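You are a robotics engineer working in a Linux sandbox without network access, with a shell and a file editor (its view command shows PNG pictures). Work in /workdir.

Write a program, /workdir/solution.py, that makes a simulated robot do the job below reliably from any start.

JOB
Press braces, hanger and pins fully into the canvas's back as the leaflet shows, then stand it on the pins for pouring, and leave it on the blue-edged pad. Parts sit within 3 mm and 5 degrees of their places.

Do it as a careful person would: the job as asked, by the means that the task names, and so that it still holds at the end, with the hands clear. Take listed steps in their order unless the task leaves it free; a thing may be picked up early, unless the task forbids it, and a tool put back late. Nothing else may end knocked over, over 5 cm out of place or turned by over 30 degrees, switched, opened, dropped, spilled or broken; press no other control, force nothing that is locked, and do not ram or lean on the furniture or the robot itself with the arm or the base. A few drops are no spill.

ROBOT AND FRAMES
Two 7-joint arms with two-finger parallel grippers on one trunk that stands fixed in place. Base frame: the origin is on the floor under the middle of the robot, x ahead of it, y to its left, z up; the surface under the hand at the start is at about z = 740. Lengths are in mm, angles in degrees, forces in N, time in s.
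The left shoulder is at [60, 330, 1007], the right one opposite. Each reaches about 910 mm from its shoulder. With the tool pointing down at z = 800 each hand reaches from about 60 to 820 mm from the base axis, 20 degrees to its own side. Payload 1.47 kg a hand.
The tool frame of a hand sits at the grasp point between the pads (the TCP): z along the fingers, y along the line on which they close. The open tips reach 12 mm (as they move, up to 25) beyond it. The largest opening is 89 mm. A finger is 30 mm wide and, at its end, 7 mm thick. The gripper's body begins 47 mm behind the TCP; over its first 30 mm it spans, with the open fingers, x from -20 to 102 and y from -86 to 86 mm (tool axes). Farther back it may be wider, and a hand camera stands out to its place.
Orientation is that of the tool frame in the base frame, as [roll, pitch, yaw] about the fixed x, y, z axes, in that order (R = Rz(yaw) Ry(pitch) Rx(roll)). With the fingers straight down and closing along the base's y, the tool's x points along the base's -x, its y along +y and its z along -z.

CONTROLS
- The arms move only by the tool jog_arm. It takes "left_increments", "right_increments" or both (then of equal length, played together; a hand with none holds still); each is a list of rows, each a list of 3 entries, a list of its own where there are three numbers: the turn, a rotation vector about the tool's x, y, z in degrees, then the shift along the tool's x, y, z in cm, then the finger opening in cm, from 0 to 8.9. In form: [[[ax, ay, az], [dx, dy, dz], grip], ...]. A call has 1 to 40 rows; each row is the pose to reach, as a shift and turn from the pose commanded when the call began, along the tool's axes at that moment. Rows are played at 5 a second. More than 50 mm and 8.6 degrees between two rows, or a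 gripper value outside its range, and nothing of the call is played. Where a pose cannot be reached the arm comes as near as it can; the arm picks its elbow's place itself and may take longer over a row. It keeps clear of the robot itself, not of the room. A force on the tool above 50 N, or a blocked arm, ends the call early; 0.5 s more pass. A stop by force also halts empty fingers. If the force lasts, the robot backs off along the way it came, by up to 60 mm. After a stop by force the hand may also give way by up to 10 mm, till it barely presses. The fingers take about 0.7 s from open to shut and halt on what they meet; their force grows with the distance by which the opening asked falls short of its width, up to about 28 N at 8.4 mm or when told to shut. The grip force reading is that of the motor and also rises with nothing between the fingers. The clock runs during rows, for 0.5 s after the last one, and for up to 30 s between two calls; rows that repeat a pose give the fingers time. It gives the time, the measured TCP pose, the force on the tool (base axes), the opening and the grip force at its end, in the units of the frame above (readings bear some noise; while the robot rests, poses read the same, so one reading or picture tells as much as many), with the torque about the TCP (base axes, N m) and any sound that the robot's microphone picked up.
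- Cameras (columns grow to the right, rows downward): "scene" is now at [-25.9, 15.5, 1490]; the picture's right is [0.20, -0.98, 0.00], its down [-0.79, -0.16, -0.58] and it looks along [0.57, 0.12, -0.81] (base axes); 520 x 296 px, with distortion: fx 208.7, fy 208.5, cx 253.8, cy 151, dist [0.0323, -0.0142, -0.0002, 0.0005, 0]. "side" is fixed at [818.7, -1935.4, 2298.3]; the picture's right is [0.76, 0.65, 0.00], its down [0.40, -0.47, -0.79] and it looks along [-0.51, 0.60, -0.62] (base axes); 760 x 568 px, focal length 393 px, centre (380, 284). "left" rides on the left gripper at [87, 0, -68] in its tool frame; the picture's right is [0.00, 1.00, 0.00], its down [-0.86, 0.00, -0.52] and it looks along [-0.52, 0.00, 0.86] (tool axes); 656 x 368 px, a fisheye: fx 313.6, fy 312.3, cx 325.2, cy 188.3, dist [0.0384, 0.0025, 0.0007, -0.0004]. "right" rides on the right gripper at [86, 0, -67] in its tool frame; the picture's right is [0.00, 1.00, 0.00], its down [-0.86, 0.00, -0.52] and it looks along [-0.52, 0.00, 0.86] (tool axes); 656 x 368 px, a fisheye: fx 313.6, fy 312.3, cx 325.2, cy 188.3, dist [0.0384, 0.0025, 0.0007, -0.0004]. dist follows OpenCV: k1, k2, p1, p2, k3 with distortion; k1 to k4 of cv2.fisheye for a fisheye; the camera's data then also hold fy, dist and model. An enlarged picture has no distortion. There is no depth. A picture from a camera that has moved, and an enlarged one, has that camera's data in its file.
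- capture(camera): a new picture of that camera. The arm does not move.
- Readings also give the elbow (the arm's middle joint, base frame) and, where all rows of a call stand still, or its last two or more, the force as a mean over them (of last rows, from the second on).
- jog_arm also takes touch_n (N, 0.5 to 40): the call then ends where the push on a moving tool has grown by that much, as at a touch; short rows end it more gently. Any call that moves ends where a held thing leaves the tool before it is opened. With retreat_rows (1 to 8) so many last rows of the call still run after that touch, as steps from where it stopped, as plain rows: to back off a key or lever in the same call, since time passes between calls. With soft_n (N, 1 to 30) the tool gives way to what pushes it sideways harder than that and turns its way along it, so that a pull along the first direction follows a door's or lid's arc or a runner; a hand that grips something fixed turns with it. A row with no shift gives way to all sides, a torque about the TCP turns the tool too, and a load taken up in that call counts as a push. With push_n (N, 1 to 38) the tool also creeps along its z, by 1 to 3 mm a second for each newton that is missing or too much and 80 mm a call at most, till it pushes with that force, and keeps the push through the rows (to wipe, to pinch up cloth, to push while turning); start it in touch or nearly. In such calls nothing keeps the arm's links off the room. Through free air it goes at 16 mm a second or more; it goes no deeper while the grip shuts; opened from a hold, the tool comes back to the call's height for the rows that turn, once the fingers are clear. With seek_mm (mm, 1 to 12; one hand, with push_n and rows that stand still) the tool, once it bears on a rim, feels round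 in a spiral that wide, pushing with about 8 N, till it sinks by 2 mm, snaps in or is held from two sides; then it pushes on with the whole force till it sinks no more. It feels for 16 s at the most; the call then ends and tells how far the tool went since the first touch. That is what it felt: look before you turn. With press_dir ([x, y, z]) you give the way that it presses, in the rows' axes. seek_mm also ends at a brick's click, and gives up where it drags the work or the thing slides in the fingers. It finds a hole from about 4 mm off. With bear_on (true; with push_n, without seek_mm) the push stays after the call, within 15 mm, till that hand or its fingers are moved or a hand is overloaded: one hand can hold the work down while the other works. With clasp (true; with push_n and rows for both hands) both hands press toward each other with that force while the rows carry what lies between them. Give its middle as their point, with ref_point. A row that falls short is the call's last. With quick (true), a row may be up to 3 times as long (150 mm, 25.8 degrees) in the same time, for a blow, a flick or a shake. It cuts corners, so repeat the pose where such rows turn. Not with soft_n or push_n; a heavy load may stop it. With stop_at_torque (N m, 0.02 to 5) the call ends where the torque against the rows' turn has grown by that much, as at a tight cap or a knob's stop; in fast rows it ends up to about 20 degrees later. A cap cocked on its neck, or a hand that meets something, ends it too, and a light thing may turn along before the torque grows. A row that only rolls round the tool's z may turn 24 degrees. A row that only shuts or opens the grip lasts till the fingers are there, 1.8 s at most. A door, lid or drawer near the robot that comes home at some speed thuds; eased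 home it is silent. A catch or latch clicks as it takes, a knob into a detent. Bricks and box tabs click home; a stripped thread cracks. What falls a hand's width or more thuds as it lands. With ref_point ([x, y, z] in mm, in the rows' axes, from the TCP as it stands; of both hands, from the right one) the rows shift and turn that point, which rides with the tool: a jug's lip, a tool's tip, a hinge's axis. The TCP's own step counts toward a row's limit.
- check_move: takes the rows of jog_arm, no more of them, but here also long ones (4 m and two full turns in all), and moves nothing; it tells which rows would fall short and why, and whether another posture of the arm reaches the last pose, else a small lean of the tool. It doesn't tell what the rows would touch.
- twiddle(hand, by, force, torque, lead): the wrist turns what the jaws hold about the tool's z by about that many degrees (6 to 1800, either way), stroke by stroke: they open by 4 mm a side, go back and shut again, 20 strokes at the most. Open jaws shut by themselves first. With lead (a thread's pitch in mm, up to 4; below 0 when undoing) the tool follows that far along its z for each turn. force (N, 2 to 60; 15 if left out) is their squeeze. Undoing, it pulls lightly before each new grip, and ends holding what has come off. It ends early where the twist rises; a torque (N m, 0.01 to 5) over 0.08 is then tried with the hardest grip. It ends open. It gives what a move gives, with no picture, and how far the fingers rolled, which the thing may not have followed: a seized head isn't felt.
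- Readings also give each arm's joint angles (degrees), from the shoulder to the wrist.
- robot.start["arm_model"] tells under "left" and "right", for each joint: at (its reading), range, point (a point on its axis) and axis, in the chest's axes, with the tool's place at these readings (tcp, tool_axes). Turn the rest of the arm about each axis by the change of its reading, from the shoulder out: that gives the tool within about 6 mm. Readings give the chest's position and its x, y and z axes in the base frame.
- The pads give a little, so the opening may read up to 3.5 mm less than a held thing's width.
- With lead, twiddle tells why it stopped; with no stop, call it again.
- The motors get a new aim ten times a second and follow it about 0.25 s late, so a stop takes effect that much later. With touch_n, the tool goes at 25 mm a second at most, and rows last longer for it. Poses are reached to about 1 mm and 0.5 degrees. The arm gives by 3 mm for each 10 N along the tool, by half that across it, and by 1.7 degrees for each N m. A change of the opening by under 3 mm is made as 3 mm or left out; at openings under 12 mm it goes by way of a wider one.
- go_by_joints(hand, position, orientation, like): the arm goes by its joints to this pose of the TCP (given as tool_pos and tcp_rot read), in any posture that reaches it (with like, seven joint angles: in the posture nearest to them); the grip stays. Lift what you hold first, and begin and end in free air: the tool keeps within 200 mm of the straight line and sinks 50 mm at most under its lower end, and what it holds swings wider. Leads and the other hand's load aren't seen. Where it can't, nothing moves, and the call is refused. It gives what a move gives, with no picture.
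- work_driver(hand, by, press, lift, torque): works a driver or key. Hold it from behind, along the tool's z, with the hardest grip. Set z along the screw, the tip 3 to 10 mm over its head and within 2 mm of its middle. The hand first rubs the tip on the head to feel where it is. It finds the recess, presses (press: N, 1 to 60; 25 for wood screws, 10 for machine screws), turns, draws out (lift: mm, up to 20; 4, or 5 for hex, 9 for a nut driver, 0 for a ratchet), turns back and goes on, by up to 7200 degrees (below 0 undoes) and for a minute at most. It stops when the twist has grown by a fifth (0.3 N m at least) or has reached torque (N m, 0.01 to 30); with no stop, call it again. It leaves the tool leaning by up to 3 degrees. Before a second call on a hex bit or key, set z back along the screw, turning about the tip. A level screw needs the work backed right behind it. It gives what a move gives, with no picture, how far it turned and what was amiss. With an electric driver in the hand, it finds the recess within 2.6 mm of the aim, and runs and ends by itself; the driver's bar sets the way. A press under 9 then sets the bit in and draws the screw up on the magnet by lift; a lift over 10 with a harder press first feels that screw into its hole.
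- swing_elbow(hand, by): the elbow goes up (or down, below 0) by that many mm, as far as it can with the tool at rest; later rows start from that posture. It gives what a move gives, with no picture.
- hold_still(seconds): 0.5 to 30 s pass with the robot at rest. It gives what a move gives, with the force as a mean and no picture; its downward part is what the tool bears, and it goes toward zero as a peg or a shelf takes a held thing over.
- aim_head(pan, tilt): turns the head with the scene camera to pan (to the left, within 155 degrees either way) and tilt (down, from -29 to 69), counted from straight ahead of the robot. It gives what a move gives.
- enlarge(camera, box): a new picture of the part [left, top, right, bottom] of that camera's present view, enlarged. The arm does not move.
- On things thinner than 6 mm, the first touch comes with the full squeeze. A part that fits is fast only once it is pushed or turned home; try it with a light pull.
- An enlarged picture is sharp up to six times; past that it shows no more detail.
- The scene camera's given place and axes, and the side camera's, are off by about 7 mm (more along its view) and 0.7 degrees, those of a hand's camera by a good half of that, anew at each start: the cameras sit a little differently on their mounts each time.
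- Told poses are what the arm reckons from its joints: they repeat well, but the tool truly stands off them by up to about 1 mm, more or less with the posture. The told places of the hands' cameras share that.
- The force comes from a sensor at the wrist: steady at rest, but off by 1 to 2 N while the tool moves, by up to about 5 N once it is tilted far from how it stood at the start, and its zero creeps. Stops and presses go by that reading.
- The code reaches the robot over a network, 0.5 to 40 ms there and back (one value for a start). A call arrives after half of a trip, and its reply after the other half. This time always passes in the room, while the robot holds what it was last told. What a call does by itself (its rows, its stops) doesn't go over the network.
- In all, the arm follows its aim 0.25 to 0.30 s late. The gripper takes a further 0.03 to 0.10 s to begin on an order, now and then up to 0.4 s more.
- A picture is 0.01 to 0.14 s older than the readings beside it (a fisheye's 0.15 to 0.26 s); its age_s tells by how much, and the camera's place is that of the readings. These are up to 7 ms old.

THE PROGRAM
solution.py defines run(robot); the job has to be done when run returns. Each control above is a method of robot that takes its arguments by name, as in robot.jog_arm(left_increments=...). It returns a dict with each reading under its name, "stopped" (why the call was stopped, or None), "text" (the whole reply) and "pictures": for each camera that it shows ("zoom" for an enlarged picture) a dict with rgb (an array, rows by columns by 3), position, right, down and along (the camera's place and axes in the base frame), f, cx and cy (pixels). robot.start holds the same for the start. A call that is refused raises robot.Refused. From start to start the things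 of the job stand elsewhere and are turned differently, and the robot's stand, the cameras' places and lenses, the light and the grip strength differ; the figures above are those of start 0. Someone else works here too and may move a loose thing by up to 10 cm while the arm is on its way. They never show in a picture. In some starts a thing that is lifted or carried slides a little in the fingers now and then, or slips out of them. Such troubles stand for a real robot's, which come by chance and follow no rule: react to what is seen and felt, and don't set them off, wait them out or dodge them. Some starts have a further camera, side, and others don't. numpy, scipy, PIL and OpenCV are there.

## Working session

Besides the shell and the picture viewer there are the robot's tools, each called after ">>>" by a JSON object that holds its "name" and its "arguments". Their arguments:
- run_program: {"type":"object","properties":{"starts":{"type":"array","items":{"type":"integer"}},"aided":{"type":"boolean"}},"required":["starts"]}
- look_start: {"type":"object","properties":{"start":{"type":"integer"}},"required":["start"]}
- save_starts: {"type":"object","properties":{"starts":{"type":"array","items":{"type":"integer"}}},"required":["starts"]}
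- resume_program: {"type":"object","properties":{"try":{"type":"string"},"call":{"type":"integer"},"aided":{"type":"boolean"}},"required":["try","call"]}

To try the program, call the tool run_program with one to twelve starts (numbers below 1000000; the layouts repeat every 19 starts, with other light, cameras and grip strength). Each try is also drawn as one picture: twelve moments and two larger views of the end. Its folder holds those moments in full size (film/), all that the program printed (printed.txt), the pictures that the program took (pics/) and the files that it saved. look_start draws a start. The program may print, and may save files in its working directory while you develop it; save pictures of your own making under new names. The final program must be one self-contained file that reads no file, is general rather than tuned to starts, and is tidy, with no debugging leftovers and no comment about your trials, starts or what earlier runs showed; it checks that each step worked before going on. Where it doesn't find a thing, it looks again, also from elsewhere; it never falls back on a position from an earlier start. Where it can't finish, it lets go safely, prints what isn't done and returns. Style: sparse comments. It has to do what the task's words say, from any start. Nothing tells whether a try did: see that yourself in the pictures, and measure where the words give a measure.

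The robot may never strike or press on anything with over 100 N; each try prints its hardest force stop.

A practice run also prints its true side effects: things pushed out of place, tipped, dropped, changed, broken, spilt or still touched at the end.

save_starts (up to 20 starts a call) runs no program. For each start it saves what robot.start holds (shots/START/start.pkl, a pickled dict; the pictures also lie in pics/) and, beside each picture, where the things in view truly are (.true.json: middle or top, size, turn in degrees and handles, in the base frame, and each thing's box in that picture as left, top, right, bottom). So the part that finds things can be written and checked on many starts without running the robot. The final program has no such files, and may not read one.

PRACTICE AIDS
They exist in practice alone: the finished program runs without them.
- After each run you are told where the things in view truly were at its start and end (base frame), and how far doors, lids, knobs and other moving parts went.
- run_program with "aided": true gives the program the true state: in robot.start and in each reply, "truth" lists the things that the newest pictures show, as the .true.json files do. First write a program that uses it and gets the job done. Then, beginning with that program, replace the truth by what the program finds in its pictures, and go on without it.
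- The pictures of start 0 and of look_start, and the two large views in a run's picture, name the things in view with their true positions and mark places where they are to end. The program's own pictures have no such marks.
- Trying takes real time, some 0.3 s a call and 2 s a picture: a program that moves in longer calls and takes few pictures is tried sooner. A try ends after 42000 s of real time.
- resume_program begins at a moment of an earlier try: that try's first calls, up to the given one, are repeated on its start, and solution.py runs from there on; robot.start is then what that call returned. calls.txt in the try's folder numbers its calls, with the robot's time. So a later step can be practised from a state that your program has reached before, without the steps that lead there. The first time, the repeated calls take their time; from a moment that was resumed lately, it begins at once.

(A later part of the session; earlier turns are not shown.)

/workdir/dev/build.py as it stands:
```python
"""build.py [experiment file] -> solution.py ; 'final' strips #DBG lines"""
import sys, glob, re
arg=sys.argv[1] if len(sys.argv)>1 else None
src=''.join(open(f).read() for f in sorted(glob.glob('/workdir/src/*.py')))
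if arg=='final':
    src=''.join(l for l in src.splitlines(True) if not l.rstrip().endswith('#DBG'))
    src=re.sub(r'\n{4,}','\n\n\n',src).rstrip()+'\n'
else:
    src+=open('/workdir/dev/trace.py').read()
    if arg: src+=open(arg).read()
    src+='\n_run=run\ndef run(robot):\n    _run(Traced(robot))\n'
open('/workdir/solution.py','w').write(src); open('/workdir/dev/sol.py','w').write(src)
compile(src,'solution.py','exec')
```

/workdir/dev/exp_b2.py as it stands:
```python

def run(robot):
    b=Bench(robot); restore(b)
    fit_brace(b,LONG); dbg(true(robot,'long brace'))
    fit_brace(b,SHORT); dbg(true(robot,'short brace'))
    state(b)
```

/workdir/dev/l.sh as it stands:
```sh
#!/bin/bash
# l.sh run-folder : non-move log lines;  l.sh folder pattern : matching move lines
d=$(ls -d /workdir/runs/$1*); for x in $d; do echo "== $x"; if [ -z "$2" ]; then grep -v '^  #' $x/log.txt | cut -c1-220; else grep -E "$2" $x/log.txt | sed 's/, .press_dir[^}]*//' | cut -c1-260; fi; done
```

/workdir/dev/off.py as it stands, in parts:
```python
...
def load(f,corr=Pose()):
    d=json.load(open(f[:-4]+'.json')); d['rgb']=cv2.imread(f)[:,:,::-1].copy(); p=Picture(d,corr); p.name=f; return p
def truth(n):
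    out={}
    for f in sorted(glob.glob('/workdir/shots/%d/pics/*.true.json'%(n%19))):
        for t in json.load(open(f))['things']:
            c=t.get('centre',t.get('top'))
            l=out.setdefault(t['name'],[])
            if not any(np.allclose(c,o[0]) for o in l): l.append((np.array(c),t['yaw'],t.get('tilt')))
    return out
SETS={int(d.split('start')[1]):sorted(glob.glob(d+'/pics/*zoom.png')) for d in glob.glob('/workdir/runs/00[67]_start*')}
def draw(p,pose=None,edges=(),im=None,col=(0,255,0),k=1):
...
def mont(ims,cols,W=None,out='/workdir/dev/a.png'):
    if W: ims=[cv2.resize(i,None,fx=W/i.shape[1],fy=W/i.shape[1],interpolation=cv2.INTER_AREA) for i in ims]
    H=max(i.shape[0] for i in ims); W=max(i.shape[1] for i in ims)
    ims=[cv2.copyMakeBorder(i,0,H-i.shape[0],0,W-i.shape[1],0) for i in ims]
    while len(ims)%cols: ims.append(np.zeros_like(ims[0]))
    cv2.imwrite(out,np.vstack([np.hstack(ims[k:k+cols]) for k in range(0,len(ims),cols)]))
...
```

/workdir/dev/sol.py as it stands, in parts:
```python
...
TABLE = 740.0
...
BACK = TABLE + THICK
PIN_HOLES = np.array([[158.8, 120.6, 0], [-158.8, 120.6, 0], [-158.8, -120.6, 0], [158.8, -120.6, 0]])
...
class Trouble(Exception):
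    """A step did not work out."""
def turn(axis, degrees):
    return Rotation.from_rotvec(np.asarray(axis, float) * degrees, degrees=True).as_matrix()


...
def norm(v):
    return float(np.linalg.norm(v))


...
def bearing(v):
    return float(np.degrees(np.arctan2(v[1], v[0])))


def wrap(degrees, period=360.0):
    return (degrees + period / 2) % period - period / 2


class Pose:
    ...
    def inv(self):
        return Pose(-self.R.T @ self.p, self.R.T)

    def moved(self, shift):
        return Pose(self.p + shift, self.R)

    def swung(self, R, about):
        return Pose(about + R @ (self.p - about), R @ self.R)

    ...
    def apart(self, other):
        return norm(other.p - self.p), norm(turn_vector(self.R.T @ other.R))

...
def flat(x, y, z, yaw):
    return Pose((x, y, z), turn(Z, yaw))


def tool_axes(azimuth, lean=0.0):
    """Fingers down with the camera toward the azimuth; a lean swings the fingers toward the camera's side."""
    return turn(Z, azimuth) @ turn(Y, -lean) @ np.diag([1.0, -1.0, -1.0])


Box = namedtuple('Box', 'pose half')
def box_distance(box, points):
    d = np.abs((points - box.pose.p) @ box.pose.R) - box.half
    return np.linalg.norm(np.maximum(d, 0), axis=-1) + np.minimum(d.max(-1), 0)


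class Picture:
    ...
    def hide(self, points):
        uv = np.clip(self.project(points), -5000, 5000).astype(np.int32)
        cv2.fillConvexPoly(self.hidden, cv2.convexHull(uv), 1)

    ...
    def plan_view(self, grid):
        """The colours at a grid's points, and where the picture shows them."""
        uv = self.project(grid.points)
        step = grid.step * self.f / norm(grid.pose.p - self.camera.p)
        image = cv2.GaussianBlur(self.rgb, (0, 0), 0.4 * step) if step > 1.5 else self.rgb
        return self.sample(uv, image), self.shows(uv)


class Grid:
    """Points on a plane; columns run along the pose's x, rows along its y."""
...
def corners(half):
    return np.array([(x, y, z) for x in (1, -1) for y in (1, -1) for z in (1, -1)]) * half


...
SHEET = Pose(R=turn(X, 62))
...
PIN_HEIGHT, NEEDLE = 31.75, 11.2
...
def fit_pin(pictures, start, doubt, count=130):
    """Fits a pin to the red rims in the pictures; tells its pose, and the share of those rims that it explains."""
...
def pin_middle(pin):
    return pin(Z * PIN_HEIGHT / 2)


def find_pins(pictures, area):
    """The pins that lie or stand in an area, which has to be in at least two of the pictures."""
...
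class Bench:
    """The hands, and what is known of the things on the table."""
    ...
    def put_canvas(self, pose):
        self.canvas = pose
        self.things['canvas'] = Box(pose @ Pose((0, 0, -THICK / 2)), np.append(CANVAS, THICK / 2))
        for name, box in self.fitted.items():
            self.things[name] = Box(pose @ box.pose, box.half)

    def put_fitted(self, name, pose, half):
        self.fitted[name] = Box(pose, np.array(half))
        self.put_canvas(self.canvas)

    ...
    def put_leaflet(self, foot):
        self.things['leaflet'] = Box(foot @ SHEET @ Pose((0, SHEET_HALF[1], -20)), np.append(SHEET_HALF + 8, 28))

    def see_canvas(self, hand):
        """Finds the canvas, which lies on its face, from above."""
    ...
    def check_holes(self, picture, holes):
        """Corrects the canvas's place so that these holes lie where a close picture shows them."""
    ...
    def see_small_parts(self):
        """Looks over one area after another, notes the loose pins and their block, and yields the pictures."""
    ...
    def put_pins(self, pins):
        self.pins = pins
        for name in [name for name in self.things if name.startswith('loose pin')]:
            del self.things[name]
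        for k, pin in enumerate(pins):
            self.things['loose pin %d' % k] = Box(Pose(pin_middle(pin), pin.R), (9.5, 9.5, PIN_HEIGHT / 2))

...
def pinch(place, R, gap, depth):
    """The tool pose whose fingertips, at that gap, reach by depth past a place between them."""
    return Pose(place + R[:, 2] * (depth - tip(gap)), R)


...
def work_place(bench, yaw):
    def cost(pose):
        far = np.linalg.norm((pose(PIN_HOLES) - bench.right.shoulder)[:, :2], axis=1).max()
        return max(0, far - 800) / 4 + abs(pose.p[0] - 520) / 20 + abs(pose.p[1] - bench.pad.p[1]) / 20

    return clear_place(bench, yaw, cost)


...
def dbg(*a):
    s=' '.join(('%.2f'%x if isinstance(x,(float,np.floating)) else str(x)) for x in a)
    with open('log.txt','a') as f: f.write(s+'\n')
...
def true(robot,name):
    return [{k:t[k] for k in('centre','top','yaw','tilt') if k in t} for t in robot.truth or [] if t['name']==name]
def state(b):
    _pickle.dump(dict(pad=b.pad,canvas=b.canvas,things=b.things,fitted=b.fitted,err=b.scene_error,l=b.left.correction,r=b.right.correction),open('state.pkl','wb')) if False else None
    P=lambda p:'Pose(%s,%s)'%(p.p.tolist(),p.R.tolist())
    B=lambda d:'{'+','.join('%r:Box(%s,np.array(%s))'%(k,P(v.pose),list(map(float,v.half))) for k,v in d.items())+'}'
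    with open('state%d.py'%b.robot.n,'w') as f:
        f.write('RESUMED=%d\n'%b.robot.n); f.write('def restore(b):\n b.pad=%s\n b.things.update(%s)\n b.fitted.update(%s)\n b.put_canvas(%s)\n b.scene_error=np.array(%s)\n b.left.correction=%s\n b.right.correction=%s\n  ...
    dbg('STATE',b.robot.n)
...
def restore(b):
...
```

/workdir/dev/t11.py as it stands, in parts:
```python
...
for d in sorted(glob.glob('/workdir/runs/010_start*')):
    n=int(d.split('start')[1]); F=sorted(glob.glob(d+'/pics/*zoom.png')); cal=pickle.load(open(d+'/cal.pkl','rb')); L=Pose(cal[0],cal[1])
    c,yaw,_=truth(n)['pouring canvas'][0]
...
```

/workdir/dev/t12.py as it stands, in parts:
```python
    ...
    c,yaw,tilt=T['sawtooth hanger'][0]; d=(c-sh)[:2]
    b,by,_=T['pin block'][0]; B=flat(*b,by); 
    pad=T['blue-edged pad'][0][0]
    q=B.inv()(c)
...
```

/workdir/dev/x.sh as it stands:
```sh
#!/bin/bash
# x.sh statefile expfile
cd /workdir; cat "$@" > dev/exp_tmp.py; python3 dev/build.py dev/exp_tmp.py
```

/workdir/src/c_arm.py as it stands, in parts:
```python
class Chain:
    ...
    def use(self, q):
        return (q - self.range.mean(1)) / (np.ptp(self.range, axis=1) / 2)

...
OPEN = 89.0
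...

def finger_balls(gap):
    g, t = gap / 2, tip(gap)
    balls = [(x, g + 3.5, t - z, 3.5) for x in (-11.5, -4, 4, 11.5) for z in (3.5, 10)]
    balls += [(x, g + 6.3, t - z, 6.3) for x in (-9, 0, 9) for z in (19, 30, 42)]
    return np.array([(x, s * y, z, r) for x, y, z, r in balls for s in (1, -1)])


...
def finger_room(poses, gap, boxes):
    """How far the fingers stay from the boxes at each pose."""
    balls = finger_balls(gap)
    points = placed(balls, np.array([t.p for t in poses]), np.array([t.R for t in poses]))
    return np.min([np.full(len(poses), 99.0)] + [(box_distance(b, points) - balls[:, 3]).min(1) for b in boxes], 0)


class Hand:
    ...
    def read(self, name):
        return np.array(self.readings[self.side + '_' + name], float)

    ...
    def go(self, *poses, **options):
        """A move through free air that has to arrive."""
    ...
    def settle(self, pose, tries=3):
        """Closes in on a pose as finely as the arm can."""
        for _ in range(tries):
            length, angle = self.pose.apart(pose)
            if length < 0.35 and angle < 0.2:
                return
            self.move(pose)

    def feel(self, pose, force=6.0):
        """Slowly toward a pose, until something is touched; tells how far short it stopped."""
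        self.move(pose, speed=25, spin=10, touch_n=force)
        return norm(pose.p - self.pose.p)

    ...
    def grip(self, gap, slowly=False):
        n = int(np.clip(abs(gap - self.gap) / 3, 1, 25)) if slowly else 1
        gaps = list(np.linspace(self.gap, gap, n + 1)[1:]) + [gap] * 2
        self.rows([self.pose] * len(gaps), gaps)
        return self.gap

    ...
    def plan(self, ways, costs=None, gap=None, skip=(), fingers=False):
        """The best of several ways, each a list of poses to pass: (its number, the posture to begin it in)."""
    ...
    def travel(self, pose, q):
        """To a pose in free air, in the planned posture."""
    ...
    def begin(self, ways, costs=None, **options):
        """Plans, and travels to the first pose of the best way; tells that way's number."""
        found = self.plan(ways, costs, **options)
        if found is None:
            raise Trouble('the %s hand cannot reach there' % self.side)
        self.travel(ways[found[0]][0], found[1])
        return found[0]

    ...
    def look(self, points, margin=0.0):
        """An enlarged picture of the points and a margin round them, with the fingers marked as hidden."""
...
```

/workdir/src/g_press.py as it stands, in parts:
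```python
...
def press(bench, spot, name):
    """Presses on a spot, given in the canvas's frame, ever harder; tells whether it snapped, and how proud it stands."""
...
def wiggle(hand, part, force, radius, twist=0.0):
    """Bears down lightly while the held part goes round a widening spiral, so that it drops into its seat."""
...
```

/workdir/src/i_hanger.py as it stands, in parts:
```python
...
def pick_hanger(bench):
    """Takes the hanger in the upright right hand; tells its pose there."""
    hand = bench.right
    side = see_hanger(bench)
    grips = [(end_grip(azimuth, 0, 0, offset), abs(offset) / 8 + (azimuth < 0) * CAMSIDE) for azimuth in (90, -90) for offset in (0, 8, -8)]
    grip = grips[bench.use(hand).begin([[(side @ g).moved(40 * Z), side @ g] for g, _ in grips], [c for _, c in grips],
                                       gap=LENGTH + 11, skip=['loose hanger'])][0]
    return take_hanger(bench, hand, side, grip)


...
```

View /workdir/dev/a.png

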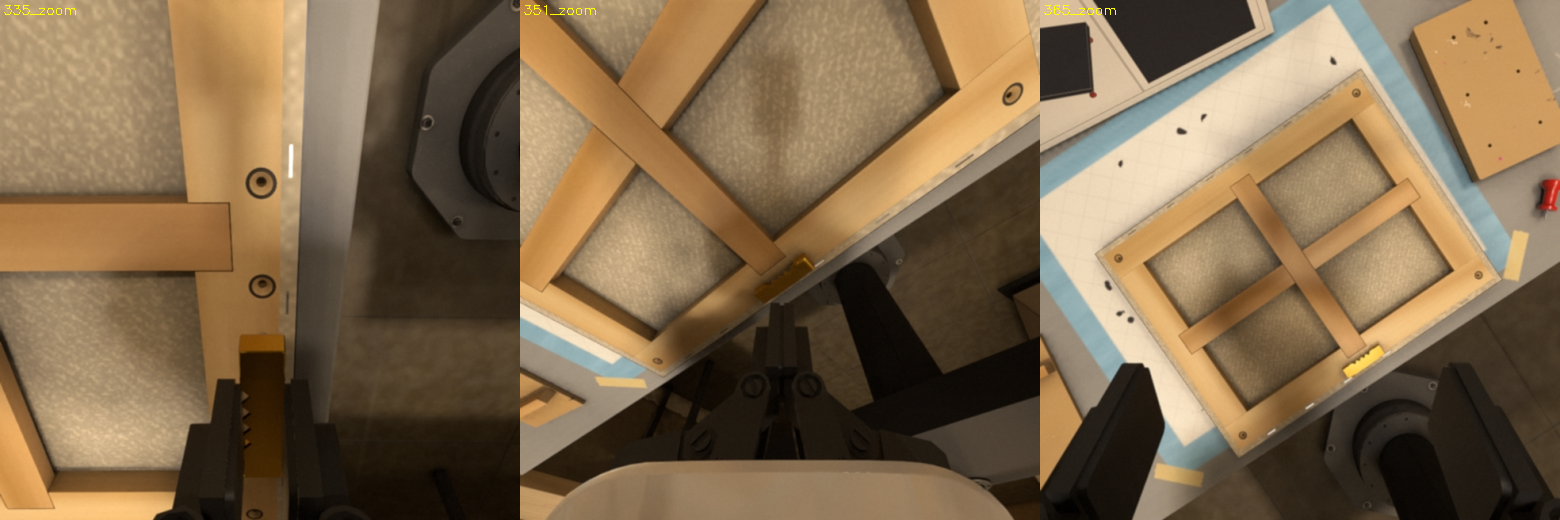

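```bash
cd /workdir && sed -i 's/ + (azimuth < 0) \* CAMSIDE//' src/i_hanger.py && cat > src/j_pins.py <<'E'
HEAD, HEAD_MIDDLE = 22.4, 29.4
PIN_GAP = HEAD + 10
SLANTS = (65, 55)


def head_grip(roll, slant, ahead=6.0, depth=7.0):
    """A pinch on a pin's head, in the pin's frame; the slant is the angle between the fingers and the needle."""
    return pinch(Z * HEAD_MIDDLE, tool_axes(roll, slant), HEAD, depth) @ Pose((-ahead, 0, 0))


def free_grips(bench, pin, name, grips, gap):
    """Of the grips with their costs, those that leave the open fingers room on the way down."""
    boxes = bench.boxes(but=[name])
    room = np.min([finger_room([(pin @ g).moved(z * Z) for g, _ in grips], gap, boxes) for z in (0, 8, 18)], 0)
    floor = [((pin @ g)(finger_balls(gap)[:, :3])[:, 2] - finger_balls(gap)[:, 3]).min() - TABLE for g, _ in grips]
    return [(g, cost + max(0, 6 - r) / 2) for (g, cost), r, f in zip(grips, room, floor) if r > 1.5 and f > 1]


def head_grips(pin, slants):
    down = -pin.R[2]
    rolls = [(a, 0) for a in range(0, 360, 20)] if down[2] < -0.85 else [(bearing(down) + a, abs(a) / 6) for a in (0, 8, -8, 16, -16)]
    return [(head_grip(roll, slant, ahead, depth), cost + (65 - slant) / 10 + abs(ahead - 6) / 4 + (7 - depth) / 2)
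            for roll, cost in rolls for slant in slants for ahead, depth in ((6, 7), (9, 5.5), (9, 4))]


def pin_ways(pin, grips):
    return [[(pin @ g).moved(z * Z) for z in (70, 0)] for g, _ in grips]


def held_pin(hand, held):
    """Looks at the pin in the hand; tells its pose there, with its y along the closing line."""
    picture = hand.look(hand.pose(pin_middle(held)), 30)
    fits = [fit_pin([picture], hand.pose @ held @ Pose(Z * HEAD_MIDDLE, turn(Y, a)) @ Pose(-Z * HEAD_MIDDLE),
                    (4, 0.7, 4, 1.5, 8, 0.01), 200) for a in (0, 12, -12)]
    seen, share = max(fits, key=lambda fit: fit[1])
    dbg('held pin', held, hand.pose.inv() @ seen, share, hand.gap)  #DBG
    if share < 0.5 or not hand.holding:
        raise Trouble('the pin has slipped in the fingers')
    return hand.pose.inv() @ seen


def take_pin(bench, hand, pin, name, grip, width):
    """Grips a pin, starting from well above the grip, and lifts it."""
    hand.grip(width + 10)
    pictures = []
    for height in (70, 30):
        hand.go((pin @ grip).moved(height * Z))
        pictures.append(hand.look(pin_middle(pin), 36))
    seen, share = fit_pin(pictures, pin, (4, 4, 4, 6, 6, 0.01))
    dbg('take pin', pin_middle(pin), pin_middle(seen), pin.apart(seen), share)  #DBG
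    if share < 0.3 or norm(pin_middle(seen) - pin_middle(pin)) > 8:
        raise Trouble('the pin is not where it was')
    pose = seen @ grip
    lowest = (pose(finger_balls(width)[:, :3])[:, 2] - finger_balls(width)[:, 3]).min()
    pose = pose.moved(Z * max(0, TABLE + 1 - lowest))
    hand.go(pose.moved(20 * Z))
    if hand.feel(pose, 4) > 2.5:
        raise Trouble('the fingers met something over the pin')
    if abs(hand.grip(0, slowly=True) - width) > 4:
        raise Trouble('the pin was missed')
    del bench.things[name]
    hand.go(hand.pose.moved(50 * Z), speed=60)
    return grip.inv()


def hole_ways(bench, hole, held):
    """Ways to bring a held pin into a hole: from where the camera sees that hole, down to where the pin is home."""
    place = bench.canvas(hole)
    seats = [flat(*place, a) for a in range(0, 360, 15)]
    return [[seat @ Pose((-60, 0, NEEDLE + 32)) @ held.inv(), seat @ held.inv()] for seat in seats], seats


E
cat > dev/fake.py <<'E'
from off import *
import pickle
class Fake:
    def __init__(s,n): s.start=pickle.load(open('/workdir/shots/%d/start.pkl'%(n%19),'rb')); s.truth=None
def bench(n,pins=None):
    b=Bench(Fake(n)); T=truth(n)
    b.pad=flat(*T['blue-edged pad'][0][0],0)
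    c,yaw,_=T['leaflet'][0]; foot=flat(*c,yaw); b.put_leaflet(flat(*(c-turn(Z,yaw)@SHEET((0,150,0)))[:2],TABLE,yaw))
    c,yaw,_=T['pin block'][0]; b.things['block']=Box(flat(*c,yaw),np.array([55.,90,10]))
    c,yaw,_=T['brace rest'][0]; b.things['rest']=Box(flat(*c,yaw),np.array([56.,112,10]))
    if pins: b.put_pins(pins)
    b.put_canvas(work_place(b,90))
    return b
def scan_pins(n):
    import os
    d='/workdir/runs/010_start%d'%n; f=d+'/pins.pkl'
    if not os.path.exists(f):
        F=sorted(glob.glob(d+'/pics/*zoom.png'))[-4:-1]; cal=pickle.load(open(d+'/cal.pkl','rb')); P=[load(x,Pose(cal[2],cal[3])) for x in F]
        pad=flat(*truth(n)['blue-edged pad'][0][0],0); old=sol.dbg; sol.dbg=lambda*a:None
        pins=find_pins(P,Box(pad@Pose((10,-340,0)),(270,200))); sol.dbg=old
        pickle.dump([(p.p,p.R) for p in pins],open(f,'wb'))
    return [Pose(*p) for p in pickle.load(open(f,'rb'))]
E
python3 dev/build.py dev/exp_b2.py; cat > dev/t13.py <<'E'
from fake import *
for n in (0,4,6,7,8,11,12,13,14,16,17,24):
    pins=scan_pins(n); b=bench(n,pins); R=b.right; out=[]
    for k,pin in enumerate(pins):
        name='loose pin %d'%k; t=time.time()
        G=free_grips(b,pin,name,head_grips(pin,SLANTS),PIN_GAP)
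        f=R.plan(pin_ways(pin,G),[c for _,c in G],PIN_GAP,[name]) if G else None
        blk=box_distance(b.things['block'],pin(np.array([[0,0,29.],[0,0,1.5]])))
        out.append('[t%d r%d hd%d blk%d,%d %s]'%(np.degrees(np.arccos(pin.R[2,2])),norm((pin.p-R.shoulder)[:2]),wrap(bearing(pin.R[:,2])-bearing(pin.p-R.shoulder)),*blk,'OK%.1f'%G[f[0]][1] if f else 'NOREACH' if G else 'NOROOM'))
    H=[]
    for h in PIN_HOLES:
        W,S=hole_ways(b,h,head_grip(0,65).inv()); f=R.plan(W,None,HEAD,['canvas']); H.append(S[f[0]].yaw.__round__() if f else None)
    print(n,b.canvas.p[:2].round(),' '.join(out),H)
E
cd dev; python3 t13.py
```

```text
0 [486. 150.] [t86 r564 hd19 blk12,24 NOROOM] [t86 r608 hd37 blk24,11 NOROOM] [t86 r433 hd159 blk21,20 NOROOM] [t86 r431 hd77 blk81,108 OK0.0] [135, 165, 0, 45]Traceback (most recent call last):
  File "/workdir/dev/t13.py", line 3, in <module>
    pins=scan_pins(n); b=bench(n,pins); R=b.right; out=[]
                         ~~~~~^^^^^^^^
  File "/workdir/dev/fake.py", line 8, in bench
    c,yaw,_=T['leaflet'][0]; foot=flat(*c,yaw); b.put_leaflet(flat(*(c-turn(Z,yaw)@SHEET((0,150,0)))[:2],TABLE,yaw))
            ~^^^^^^^^^^^
KeyError: 'leaflet'
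```

```bash
cd /workdir/dev && python3 - <<'E'
s=open('fake.py').read()
s=s.replace("c,yaw,_=T['leaflet'][0]; foot","c,yaw,_=T.get('leaflet',[(b.pad.p+(285,0,133),-90,0)])[0]; foot")
open('fake.py','w').write(s)
E
python3 t13.py; cat > t14.py <<'E'
from fake import *
ims=[]
for n in (0,4,6,7,8,11,12,13,14,16,17,24):
    d='/workdir/runs/010_start%d'%n; F=sorted(glob.glob(d+'/pics/*zoom.png'))[-4:-1]; cal=pickle.load(open(d+'/cal.pkl','rb')); p=load(F[2],Pose(cal[2],cal[3]))
    pad=truth(n)['blue-edged pad'][0][0]
    g=Grid(Pose(pad+(10,-340,10),np.array([[0,-1,0],[-1,0,0],[0,0,-1]]).T),(160,230),1.0); rgb,sh=p.plan_view(g)
    im=np.clip(rgb*sh[...,None],0,255).astype(np.uint8)[:,:,::-1].copy(); cv2.putText(im,str(n),(5,20),0,0.7,(0,255,0),2); ims.append(im)
mont(ims,6,260)
E
python3 t14.py
```

```text
0 [486. 150.] [t86 r564 hd19 blk12,24 NOROOM] [t86 r608 hd37 blk24,11 NOROOM] [t86 r433 hd159 blk21,20 NOROOM] [t86 r431 hd77 blk81,108 OK0.0] [135, 165, 0, 45]
4 [586. 150.] [t87 r754 hd137 blk61,84 OK0.0] [t86 r443 hd-58 blk97,80 OK0.0] [t86 r546 hd-143 blk107,90 OK0.0] [t107 r692 hd59 blk28,2 NOREACH] [120, 0, 0, None]
6 [636.  70.] [t89 r622 hd157 blk17,15 NOROOM] [t85 r521 hd21 blk39,50 OK0.0] [t85 r460 hd-57 blk60,65 OK0.0] [t88 r518 hd94 blk20,13 NOROOM] [120, 60, 0, None]
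7 [586. -30.] [t83 r587 hd84 blk12,8 NOROOM] [t86 r463 hd-63 blk47,21 OK0.0] [t84 r611 hd-155 blk13,29 NOROOM] [t86 r701 hd59 blk137,124 OK4.9] [135, 60, 90, 45]
8 [536. 130.] [t86 r681 hd-45 blk154,130 NOREACH] [t85 r364 hd-84 blk72,46 OK0.0] [t87 r430 hd126 blk23,41 OK5.6] [t105 r538 hd-18 blk31,4 NOREACH] [120, 0, 90, 45]
11 [456. 120.] [t86 r334 hd8 blk30,37 OK2.9] [t87 r474 hd-170 blk39,32 OK0.0] [t84 r479 hd-34 blk27,15 NOROOM] [t0 r485 hd-27 blk30,3 OK0.0] [135, 165, 120, 45]
12 [536.  20.] [t88 r402 hd74 blk15,16 NOROOM] [t86 r591 hd31 blk28,20 NOROOM] [t86 r353 hd17 blk33,59 OK0.0] [t105 r483 hd-128 blk30,8 OK3.0] [135, 105, 105, 90]
13 [536. 140.] [t88 r600 hd12 blk23,9 NOROOM] [t85 r409 hd-44 blk41,65 NOROOM] [t85 r398 hd-75 blk54,68 OK0.9] [t1 r555 hd-70 blk28,1 OK0.0] [120, 150, 0, 60]
14 [456. 120.] [t85 r299 hd96 blk97,79 OK0.0] [t86 r616 hd-114 blk30,38 OK1.5] [t3 r542 hd57 blk29,2 OK0.0] [t105 r506 hd-82 blk31,7 OK2.0] [135, 165, 0, 45]
16 [516.  20.] [t86 r586 hd35 blk43,22 OK0.0] [t88 r485 hd3 blk11,11 NOROOM] [t88 r349 hd176 blk60,32 OK1.5] [t10 r380 hd178 blk39,12 OK0.0] [135, 150, -15, 45]Traceback (most recent call last):
  File "/workdir/dev/t13.py", line 3, in <module>
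    pins=scan_pins(n); b=bench(n,pins); R=b.right; out=[]
                         ~~~~~^^^^^^^^
  File "/workdir/dev/fake.py", line 10, in bench
    c,yaw,_=T['brace rest'][0]; b.things['rest']=Box(flat(*c,yaw),np.array([56.,112,10]))
            ~^^^^^^^^^^^^^^
KeyError: 'brace rest'
```

View /workdir/dev/a.png

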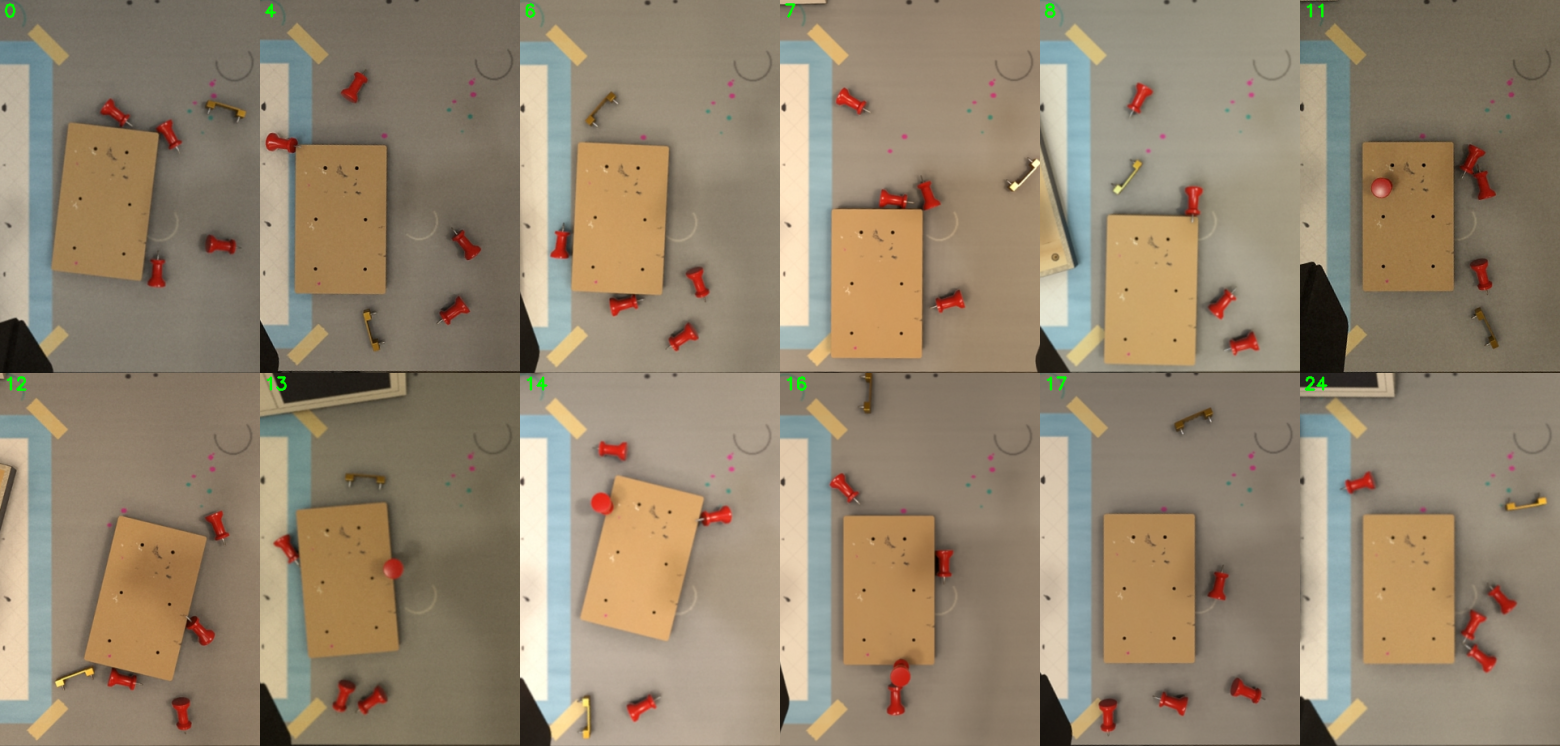

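```bash
cd /workdir
cat > src/j_pins.py <<'E'
HEAD, HEAD_MIDDLE = 22.4, 29.4


def head_grips(pin):
    """Pinches on a pin's head from which it can be set upright: (pose in the pin's frame, width, cost)."""
    down = -pin.R[2]
    if down[2] < -0.85:
        rolls = [(a, 0) for a in range(0, 360, 20)]
    else:
        rolls = [(bearing(down) + a, abs(a) / 6) for a in (0, 8, -8, 16, -16)]
    return [(pinch(Z * HEAD_MIDDLE, tool_axes(roll, slant), HEAD, depth) @ Pose((-ahead, 0, 0)), HEAD, cost + extra + (slant < 60))
            for roll, cost in rolls for slant in (65, 55) for ahead, depth, extra in ((6, 7, 0), (9, 5.5, 1.5))]


def any_grips(pin):
    """Grips that are good enough to lay a pin elsewhere: across its head, or from its head to its point."""
    toward, length = bearing(pin.R[:, 2]), PIN_HEIGHT + NEEDLE
    kinds = [(a + b, HEAD_MIDDLE, HEAD, depth, 10, abs(b) / 10 + (7 - depth) / 3)
             for a in (0, 180) for b in (0, 18, -18) for depth in (7, 4)]
    if abs(pin.R[2, 2]) < 0.17:
        kinds += [(a + b, PIN_HEIGHT - length / 2, length, 7, 8, 2 + abs(b) / 4) for a in (90, -90) for b in (0, 8, -8)]
    grips = []
    for azimuth, middle, width, depth, reach, cost in kinds:
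        for lean, offset in ((0, 0), (0, 1), (0, -1), (20, 0.8), (-20, -0.8)):
            pose = pinch(pin(Z * middle), tool_axes(toward + azimuth, lean), width, depth) @ Pose((offset * reach, 0, 0))
            grips.append((pin.inv() @ pose, width, cost + abs(offset) / 2 + abs(lean) / 10))
    return grips


def approach_pin(bench, hand, grips_of):
    """Brings the hand over the loose pin that is easiest to grip; tells its number, the grip and its width."""
    options = [(k, grip, width, cost + crowding)
               for k, pin in enumerate(bench.pins) for grip, width, cost in grips_of(pin)
               for crowding in [cramped(bench, pin @ grip, width + 9, 'loose pin %d' % k)] if crowding < 20]
    options = sorted(options, key=lambda option: option[3])
    for batch in (options[:25], options[25:200]):
        ways = [[(bench.pins[k] @ grip).moved(z * Z) for z in (70, 0)] for k, grip, _, _ in batch]
        found = batch and hand.plan(ways, [option[3] for option in batch], HEAD + 9)
        if found:
            bench.use(hand).travel(ways[found[0]][0], found[1])
            return batch[found[0]][:3]
    return None


def take_pin(bench, hand, number, grip, width):
    """Grips a pin, starting from well above the grip, and lifts it; tells where it lay and its pose in the hand."""
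    pin, pictures = bench.pins[number], []
    hand.grip(width + 9)
    for height in (70, 30):
        hand.go((pin @ grip).moved(height * Z))
        pictures.append(hand.look(pin_middle(pin), 36))
    seen, share = fit_pin(pictures, pin, (4, 4, 4, 6, 6, 0.01))
    dbg('take pin', pin_middle(pin), pin_middle(seen), pin.apart(seen), share, 'width', width, pin @ grip)  #DBG
    if share < 0.3 or norm(pin_middle(seen) - pin_middle(pin)) > 12:
        raise Trouble('the pin is not where it was')
    pose = seen @ grip
    pose = pose.moved(Z * max(0, TABLE + 1 - lowest_finger(pose, width)))
    hand.go(pose.moved(22 * Z))
    hand.settle(pose.moved(22 * Z), 1)
    if hand.feel(pose, 4) > 2.5:
        raise Trouble('the fingers met something over the pin')
    if abs(hand.grip(0, slowly=True) - width) > 4:
        raise Trouble('the pin was missed')
    del bench.things['loose pin %d' % number]
    held = hand.pose.inv() @ seen
    hand.go(hand.pose.moved(50 * Z), speed=60)
    return seen, held


def pick_pin(bench):
    """Takes a pin in the right hand so that it can be set upright; tells its pose there."""
    for _ in range(4):
        hand = next((hand for hand, _, _ in bench.see_small_parts() if bench.pins), None)
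        if not hand:
            raise Trouble('no loose pin was found')
        choice = approach_pin(bench, bench.right, head_grips)
        if choice:
            take_pin(bench, bench.right, *choice)
            held = choice[1].inv()
            return held @ flat(0, 0, 0, bearing(held.R[1]) + 90)
        choice = approach_pin(bench, hand, any_grips)
        if not choice:
            break
        pin, held = take_pin(bench, hand, *choice)
        put_aside(bench, hand, pin_middle(held), pin(Z * HEAD_MIDDLE)[2] - pin_middle(pin)[2] - HEAD / 2)
    raise Trouble('no pin could be picked up')


def held_pin(hand, held):
    """Looks at the pin in the hand; tells its pose there."""
    picture = hand.look(hand.pose(pin_middle(held)), 30)
    starts = [hand.pose @ held.swung(turn(Y, a), held(Z * HEAD_MIDDLE)) for a in (0, 12, -12)]
    seen, share = max((fit_pin([picture], s, (4, 0.7, 4, 1.5, 8, 0.01), 200) for s in starts), key=lambda fit: fit[1])
    dbg('held pin', held, hand.pose.inv() @ seen, share, hand.gap)  #DBG
    if share < 0.5 or not hand.holding:
        raise Trouble('the pin has slipped in the fingers')
    return hand.pose.inv() @ seen


def hole_ways(bench, hole, held):
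    """Ways to bring a held pin home, each from where the camera sees the hole."""
    seats = [flat(*bench.canvas(hole), a) for a in range(0, 360, 15)]
    return [[seat @ Pose((-60, 0, NEEDLE + 32)) @ held.inv(), seat @ held.inv()] for seat in seats]


def lay_pin(bench, hole):
    hand, held = bench.right, pick_pin(bench)

    def height():
        return (hand.pose @ held).p[2] - BACK

    for _ in range(5):
        held = held_pin(hand, held)
        hand.begin(hole_ways(bench, hole, held))
        picture = hand.look(bench.canvas(hole), 90)
        held = held_pin(hand, held)
        picture.hide((hand.pose @ held)(corners((14, 14, 18)) + Z * PIN_HEIGHT / 2))
        if not bench.check_holes(picture, [hole]):
            bench.see_canvas(hand)
            continue
        goal = flat(*bench.canvas(hole), (hand.pose @ held).yaw) @ held.inv()
        hand.go(goal.moved((NEEDLE + 25) * Z), goal.moved((NEEDLE + 4) * Z), speed=80)
        hand.settle(goal.moved((NEEDLE + 4) * Z), 2)
        hand.feel(goal.moved(2.5 * Z), 3)
        dbg('lay', height(), hand.force, goal.inv() @ hand.pose)  #DBG
        if height() > 5:
            wiggle(hand, bench.canvas(hole), 2, 1.8)
            dbg('wiggled', height(), hand.force)  #DBG
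        held = held_pin(hand, held)
        dbg('in', height(), (hand.pose @ held)(-Z * NEEDLE) - bench.canvas(hole))  #DBG
        if height() < 5:
            hand.grip(HEAD + 12, slowly=True)
            return hand.go(hand.pose.moved(45 * Z), speed=80)
        hand.go(hand.pose.moved(30 * Z), speed=50)
    raise Trouble('the pin did not go into its hole')


def fit_pin_home(bench, number):
    hole, name = PIN_HOLES[number], 'pin %d' % number
    lay_pin(bench, hole)
    bench.put_fitted(name, Pose(hole + Z * PIN_HEIGHT / 2), (HEAD / 2, HEAD / 2, PIN_HEIGHT / 2))
    snapped, proud = press(bench, hole + Z * PIN_HEIGHT, name)
    if not snapped:
        del bench.fitted[name], bench.things[name]
        raise Trouble('the pin did not snap home')


E
python3 - <<'E'
s=open('/workdir/src/g_press.py').read()
s='''def lowest_finger(pose, gap):
    balls = finger_balls(gap)
    return (pose(balls[:, :3])[:, 2] - balls[:, 3]).min()


def cramped(bench, pose, gap, name):
    """The cost of bringing the open fingers down to a pose round the named thing; high where they would touch."""
    room = finger_room([pose.moved(z * Z) for z in (0, 8, 18)], gap, bench.boxes(but=[name])).min()
    return max(0, 6 - room) / 2 if room > 1 and lowest_finger(pose, gap) > TABLE + 0.5 else 99


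def put_aside(bench, hand, middle, underside):
    """Lays a small thing, with its middle at that point of the tool, on a free spot that is easy to reach."""
    spots = bench.pad([(x, y, 0) for x in range(-150, 121, 15) for y in range(-440, 100, 15)])
    room = np.min([box_distance(box, spots + 10 * Z) for box in bench.boxes()], 0)
    cost = np.maximum(0, 75 - room) / 8 + np.abs(np.linalg.norm((spots - bench.right.shoulder)[:, :2], axis=1) - 470) / 60
    options = [(k, a) for k in np.argsort(cost)[:36:6] for a in (0, 50, -50, 100, -100)]
    turns = [turn(Z, a) @ hand.pose.R for _, a in options]
    poses = [Pose(spots[k] - underside * Z - R @ middle, R) for (k, _), R in zip(options, turns)]
    pose = poses[hand.begin([[p.moved(50 * Z), p] for p in poses], [cost[k] + abs(a) / 100 for k, a in options])]
    hand.go(pose.moved(12 * Z))
    hand.feel(pose.moved(0.5 * Z), 3)
    hand.grip(min(OPEN, hand.gap + 12), slowly=True)
    hand.go(hand.pose.moved(50 * Z), speed=80)


'''+s
open('/workdir/src/g_press.py','w').write(s)
s=open('/workdir/src/c_arm.py').read()
s=s.replace('''def finger_balls(gap):''','''@lru_cache(maxsize=64)
def finger_balls(gap):''')
open('/workdir/src/c_arm.py','w').write(s)
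E
cat > dev/exp_pin.py <<'E'
def run(robot):
    b=Bench(robot); restore(b)
    for k in (3,2,0,1):
        fit_pin_home(b,k); state(b)
    b.see_canvas(b.left); dbg(true(robot,'red push pin'),true(robot,'pouring canvas'))
    state(b)
E
dev/x.sh runs/021_start10/state320.py dev/exp_pin.py
```

```text
(no output)
```

>>> {"name": "resume_program", "arguments": {"try": "021_start10", "call": 320, "aided": true}}

```text
start 10: the program crashed; ended at 491 s after 44 calls; force stops 0; side effects: pour pin is still touched; picture: runs/022_start10/film.png
truly, at the start (base frame, mm): blue-edged pad top [705.0, -30.0, 740.0], turned -90.0 degrees; pouring canvas middle [692.0, 13.0, 749.0], turned -93.0 degrees; long brace middle [643.0, 341.0, 765.0], turned -8.0 degrees; short brace middle [635.0, 286.0, 765.0], turned -98.0 degrees; sawtooth hanger middle [559.0, -430.0, 746.0], turned -57.0 degrees; red push pin middle [821.0, -363.0, 750.0], turned -32.0 degrees; red push pin middle [655.0, -488.0, 750.0], turned -24.0 degrees; red push pin middle [779.0, -418.0, 750.0], turned -5.0 degrees; red push pin middle [549.0, -325.0, 750.0], turned -151.0 degrees; pin block middle [692.0, -334.0, 750.0], turned -99.0 degrees; brace rest middle [639.0, 313.0, 750.0], turned -98.0 degrees
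truly, at the end (base frame, mm): blue-edged pad top [705.0, -30.0, 740.0], turned -90.0 degrees; pouring canvas middle [642.0, -49.0, 749.0], turned 91.0 degrees; long brace middle [642.0, -49.0, 753.0], turned 91.0 degrees; short brace middle [642.0, -49.0, 753.0], turned 91.0 degrees; sawtooth hanger middle [516.0, -51.0, 758.0], turned 91.0 degrees; red push pin middle [821.0, -363.0, 750.0], turned -32.0 degrees; red push pin middle [655.0, -488.0, 750.0], turned -24.0 degrees; red push pin middle [779.0, -418.0, 750.0], turned -5.0 degrees; red push pin middle [708.0, 82.0, 808.0], turned -139.0 degrees; brace rest middle [639.0, 313.0, 750.0], turned -98.0 degrees; leaflet middle [996.0, 27.0, 873.0], turned -97.0 degrees; pin block middle [692.0, -334.0, 750.0], turned -99.0 degrees
Traceback (most recent call last):
  File "solution.py", line 1768, in run
    _run(Traced(robot))
    ~~~~^^^^^^^^^^^^^^^
  File "solution.py", line 1762, in run
    fit_pin_home(b,k); state(b)
    ~~~~~~~~~~~~^^^^^
  File "solution.py", line 1700, in fit_pin_home
    lay_pin(bench, hole)
    ~~~~~~~^^^^^^^^^^^^^
  File "solution.py", line 1676, in lay_pin
    held = held_pin(hand, held)
  File "solution.py", line 1656, in held_pin
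    raise Trouble('the pin has slipped in the fingers')
<run_path>.Trouble: the pin has slipped in the fingers
```

```bash
cd /workdir && dev/l.sh 022 | grep -v '^pin\|^hangers'; dev/l.sh 022 'stopped|REFUS|short|heard' | grep -v 'as much as was asked'
```

```text
== /workdir/runs/022_start10
take pin [ 553.12 -328.35  750.8 ] [ 553.8  -328.46  751.55] (0.8413843490515649, 1.0314747171364875) 0.97 width 22.40 <[ 563.7 -338.2  770.2] [180.   21.6 -43. ]>
held pin <[-20.6  -0.   30.1] [180. -65.   0.]> <[-18.3   0.5  28.1] [178.4 -63.1  -0.1]> 0.98 22.50
held pin <[-18.3   0.5  28.1] [178.4 -63.1  -0.1]> <[-14.2   0.5  12.7] [173.3 -87.4   5.7]> -0.08 22.50
== /workdir/runs/022_start10
```

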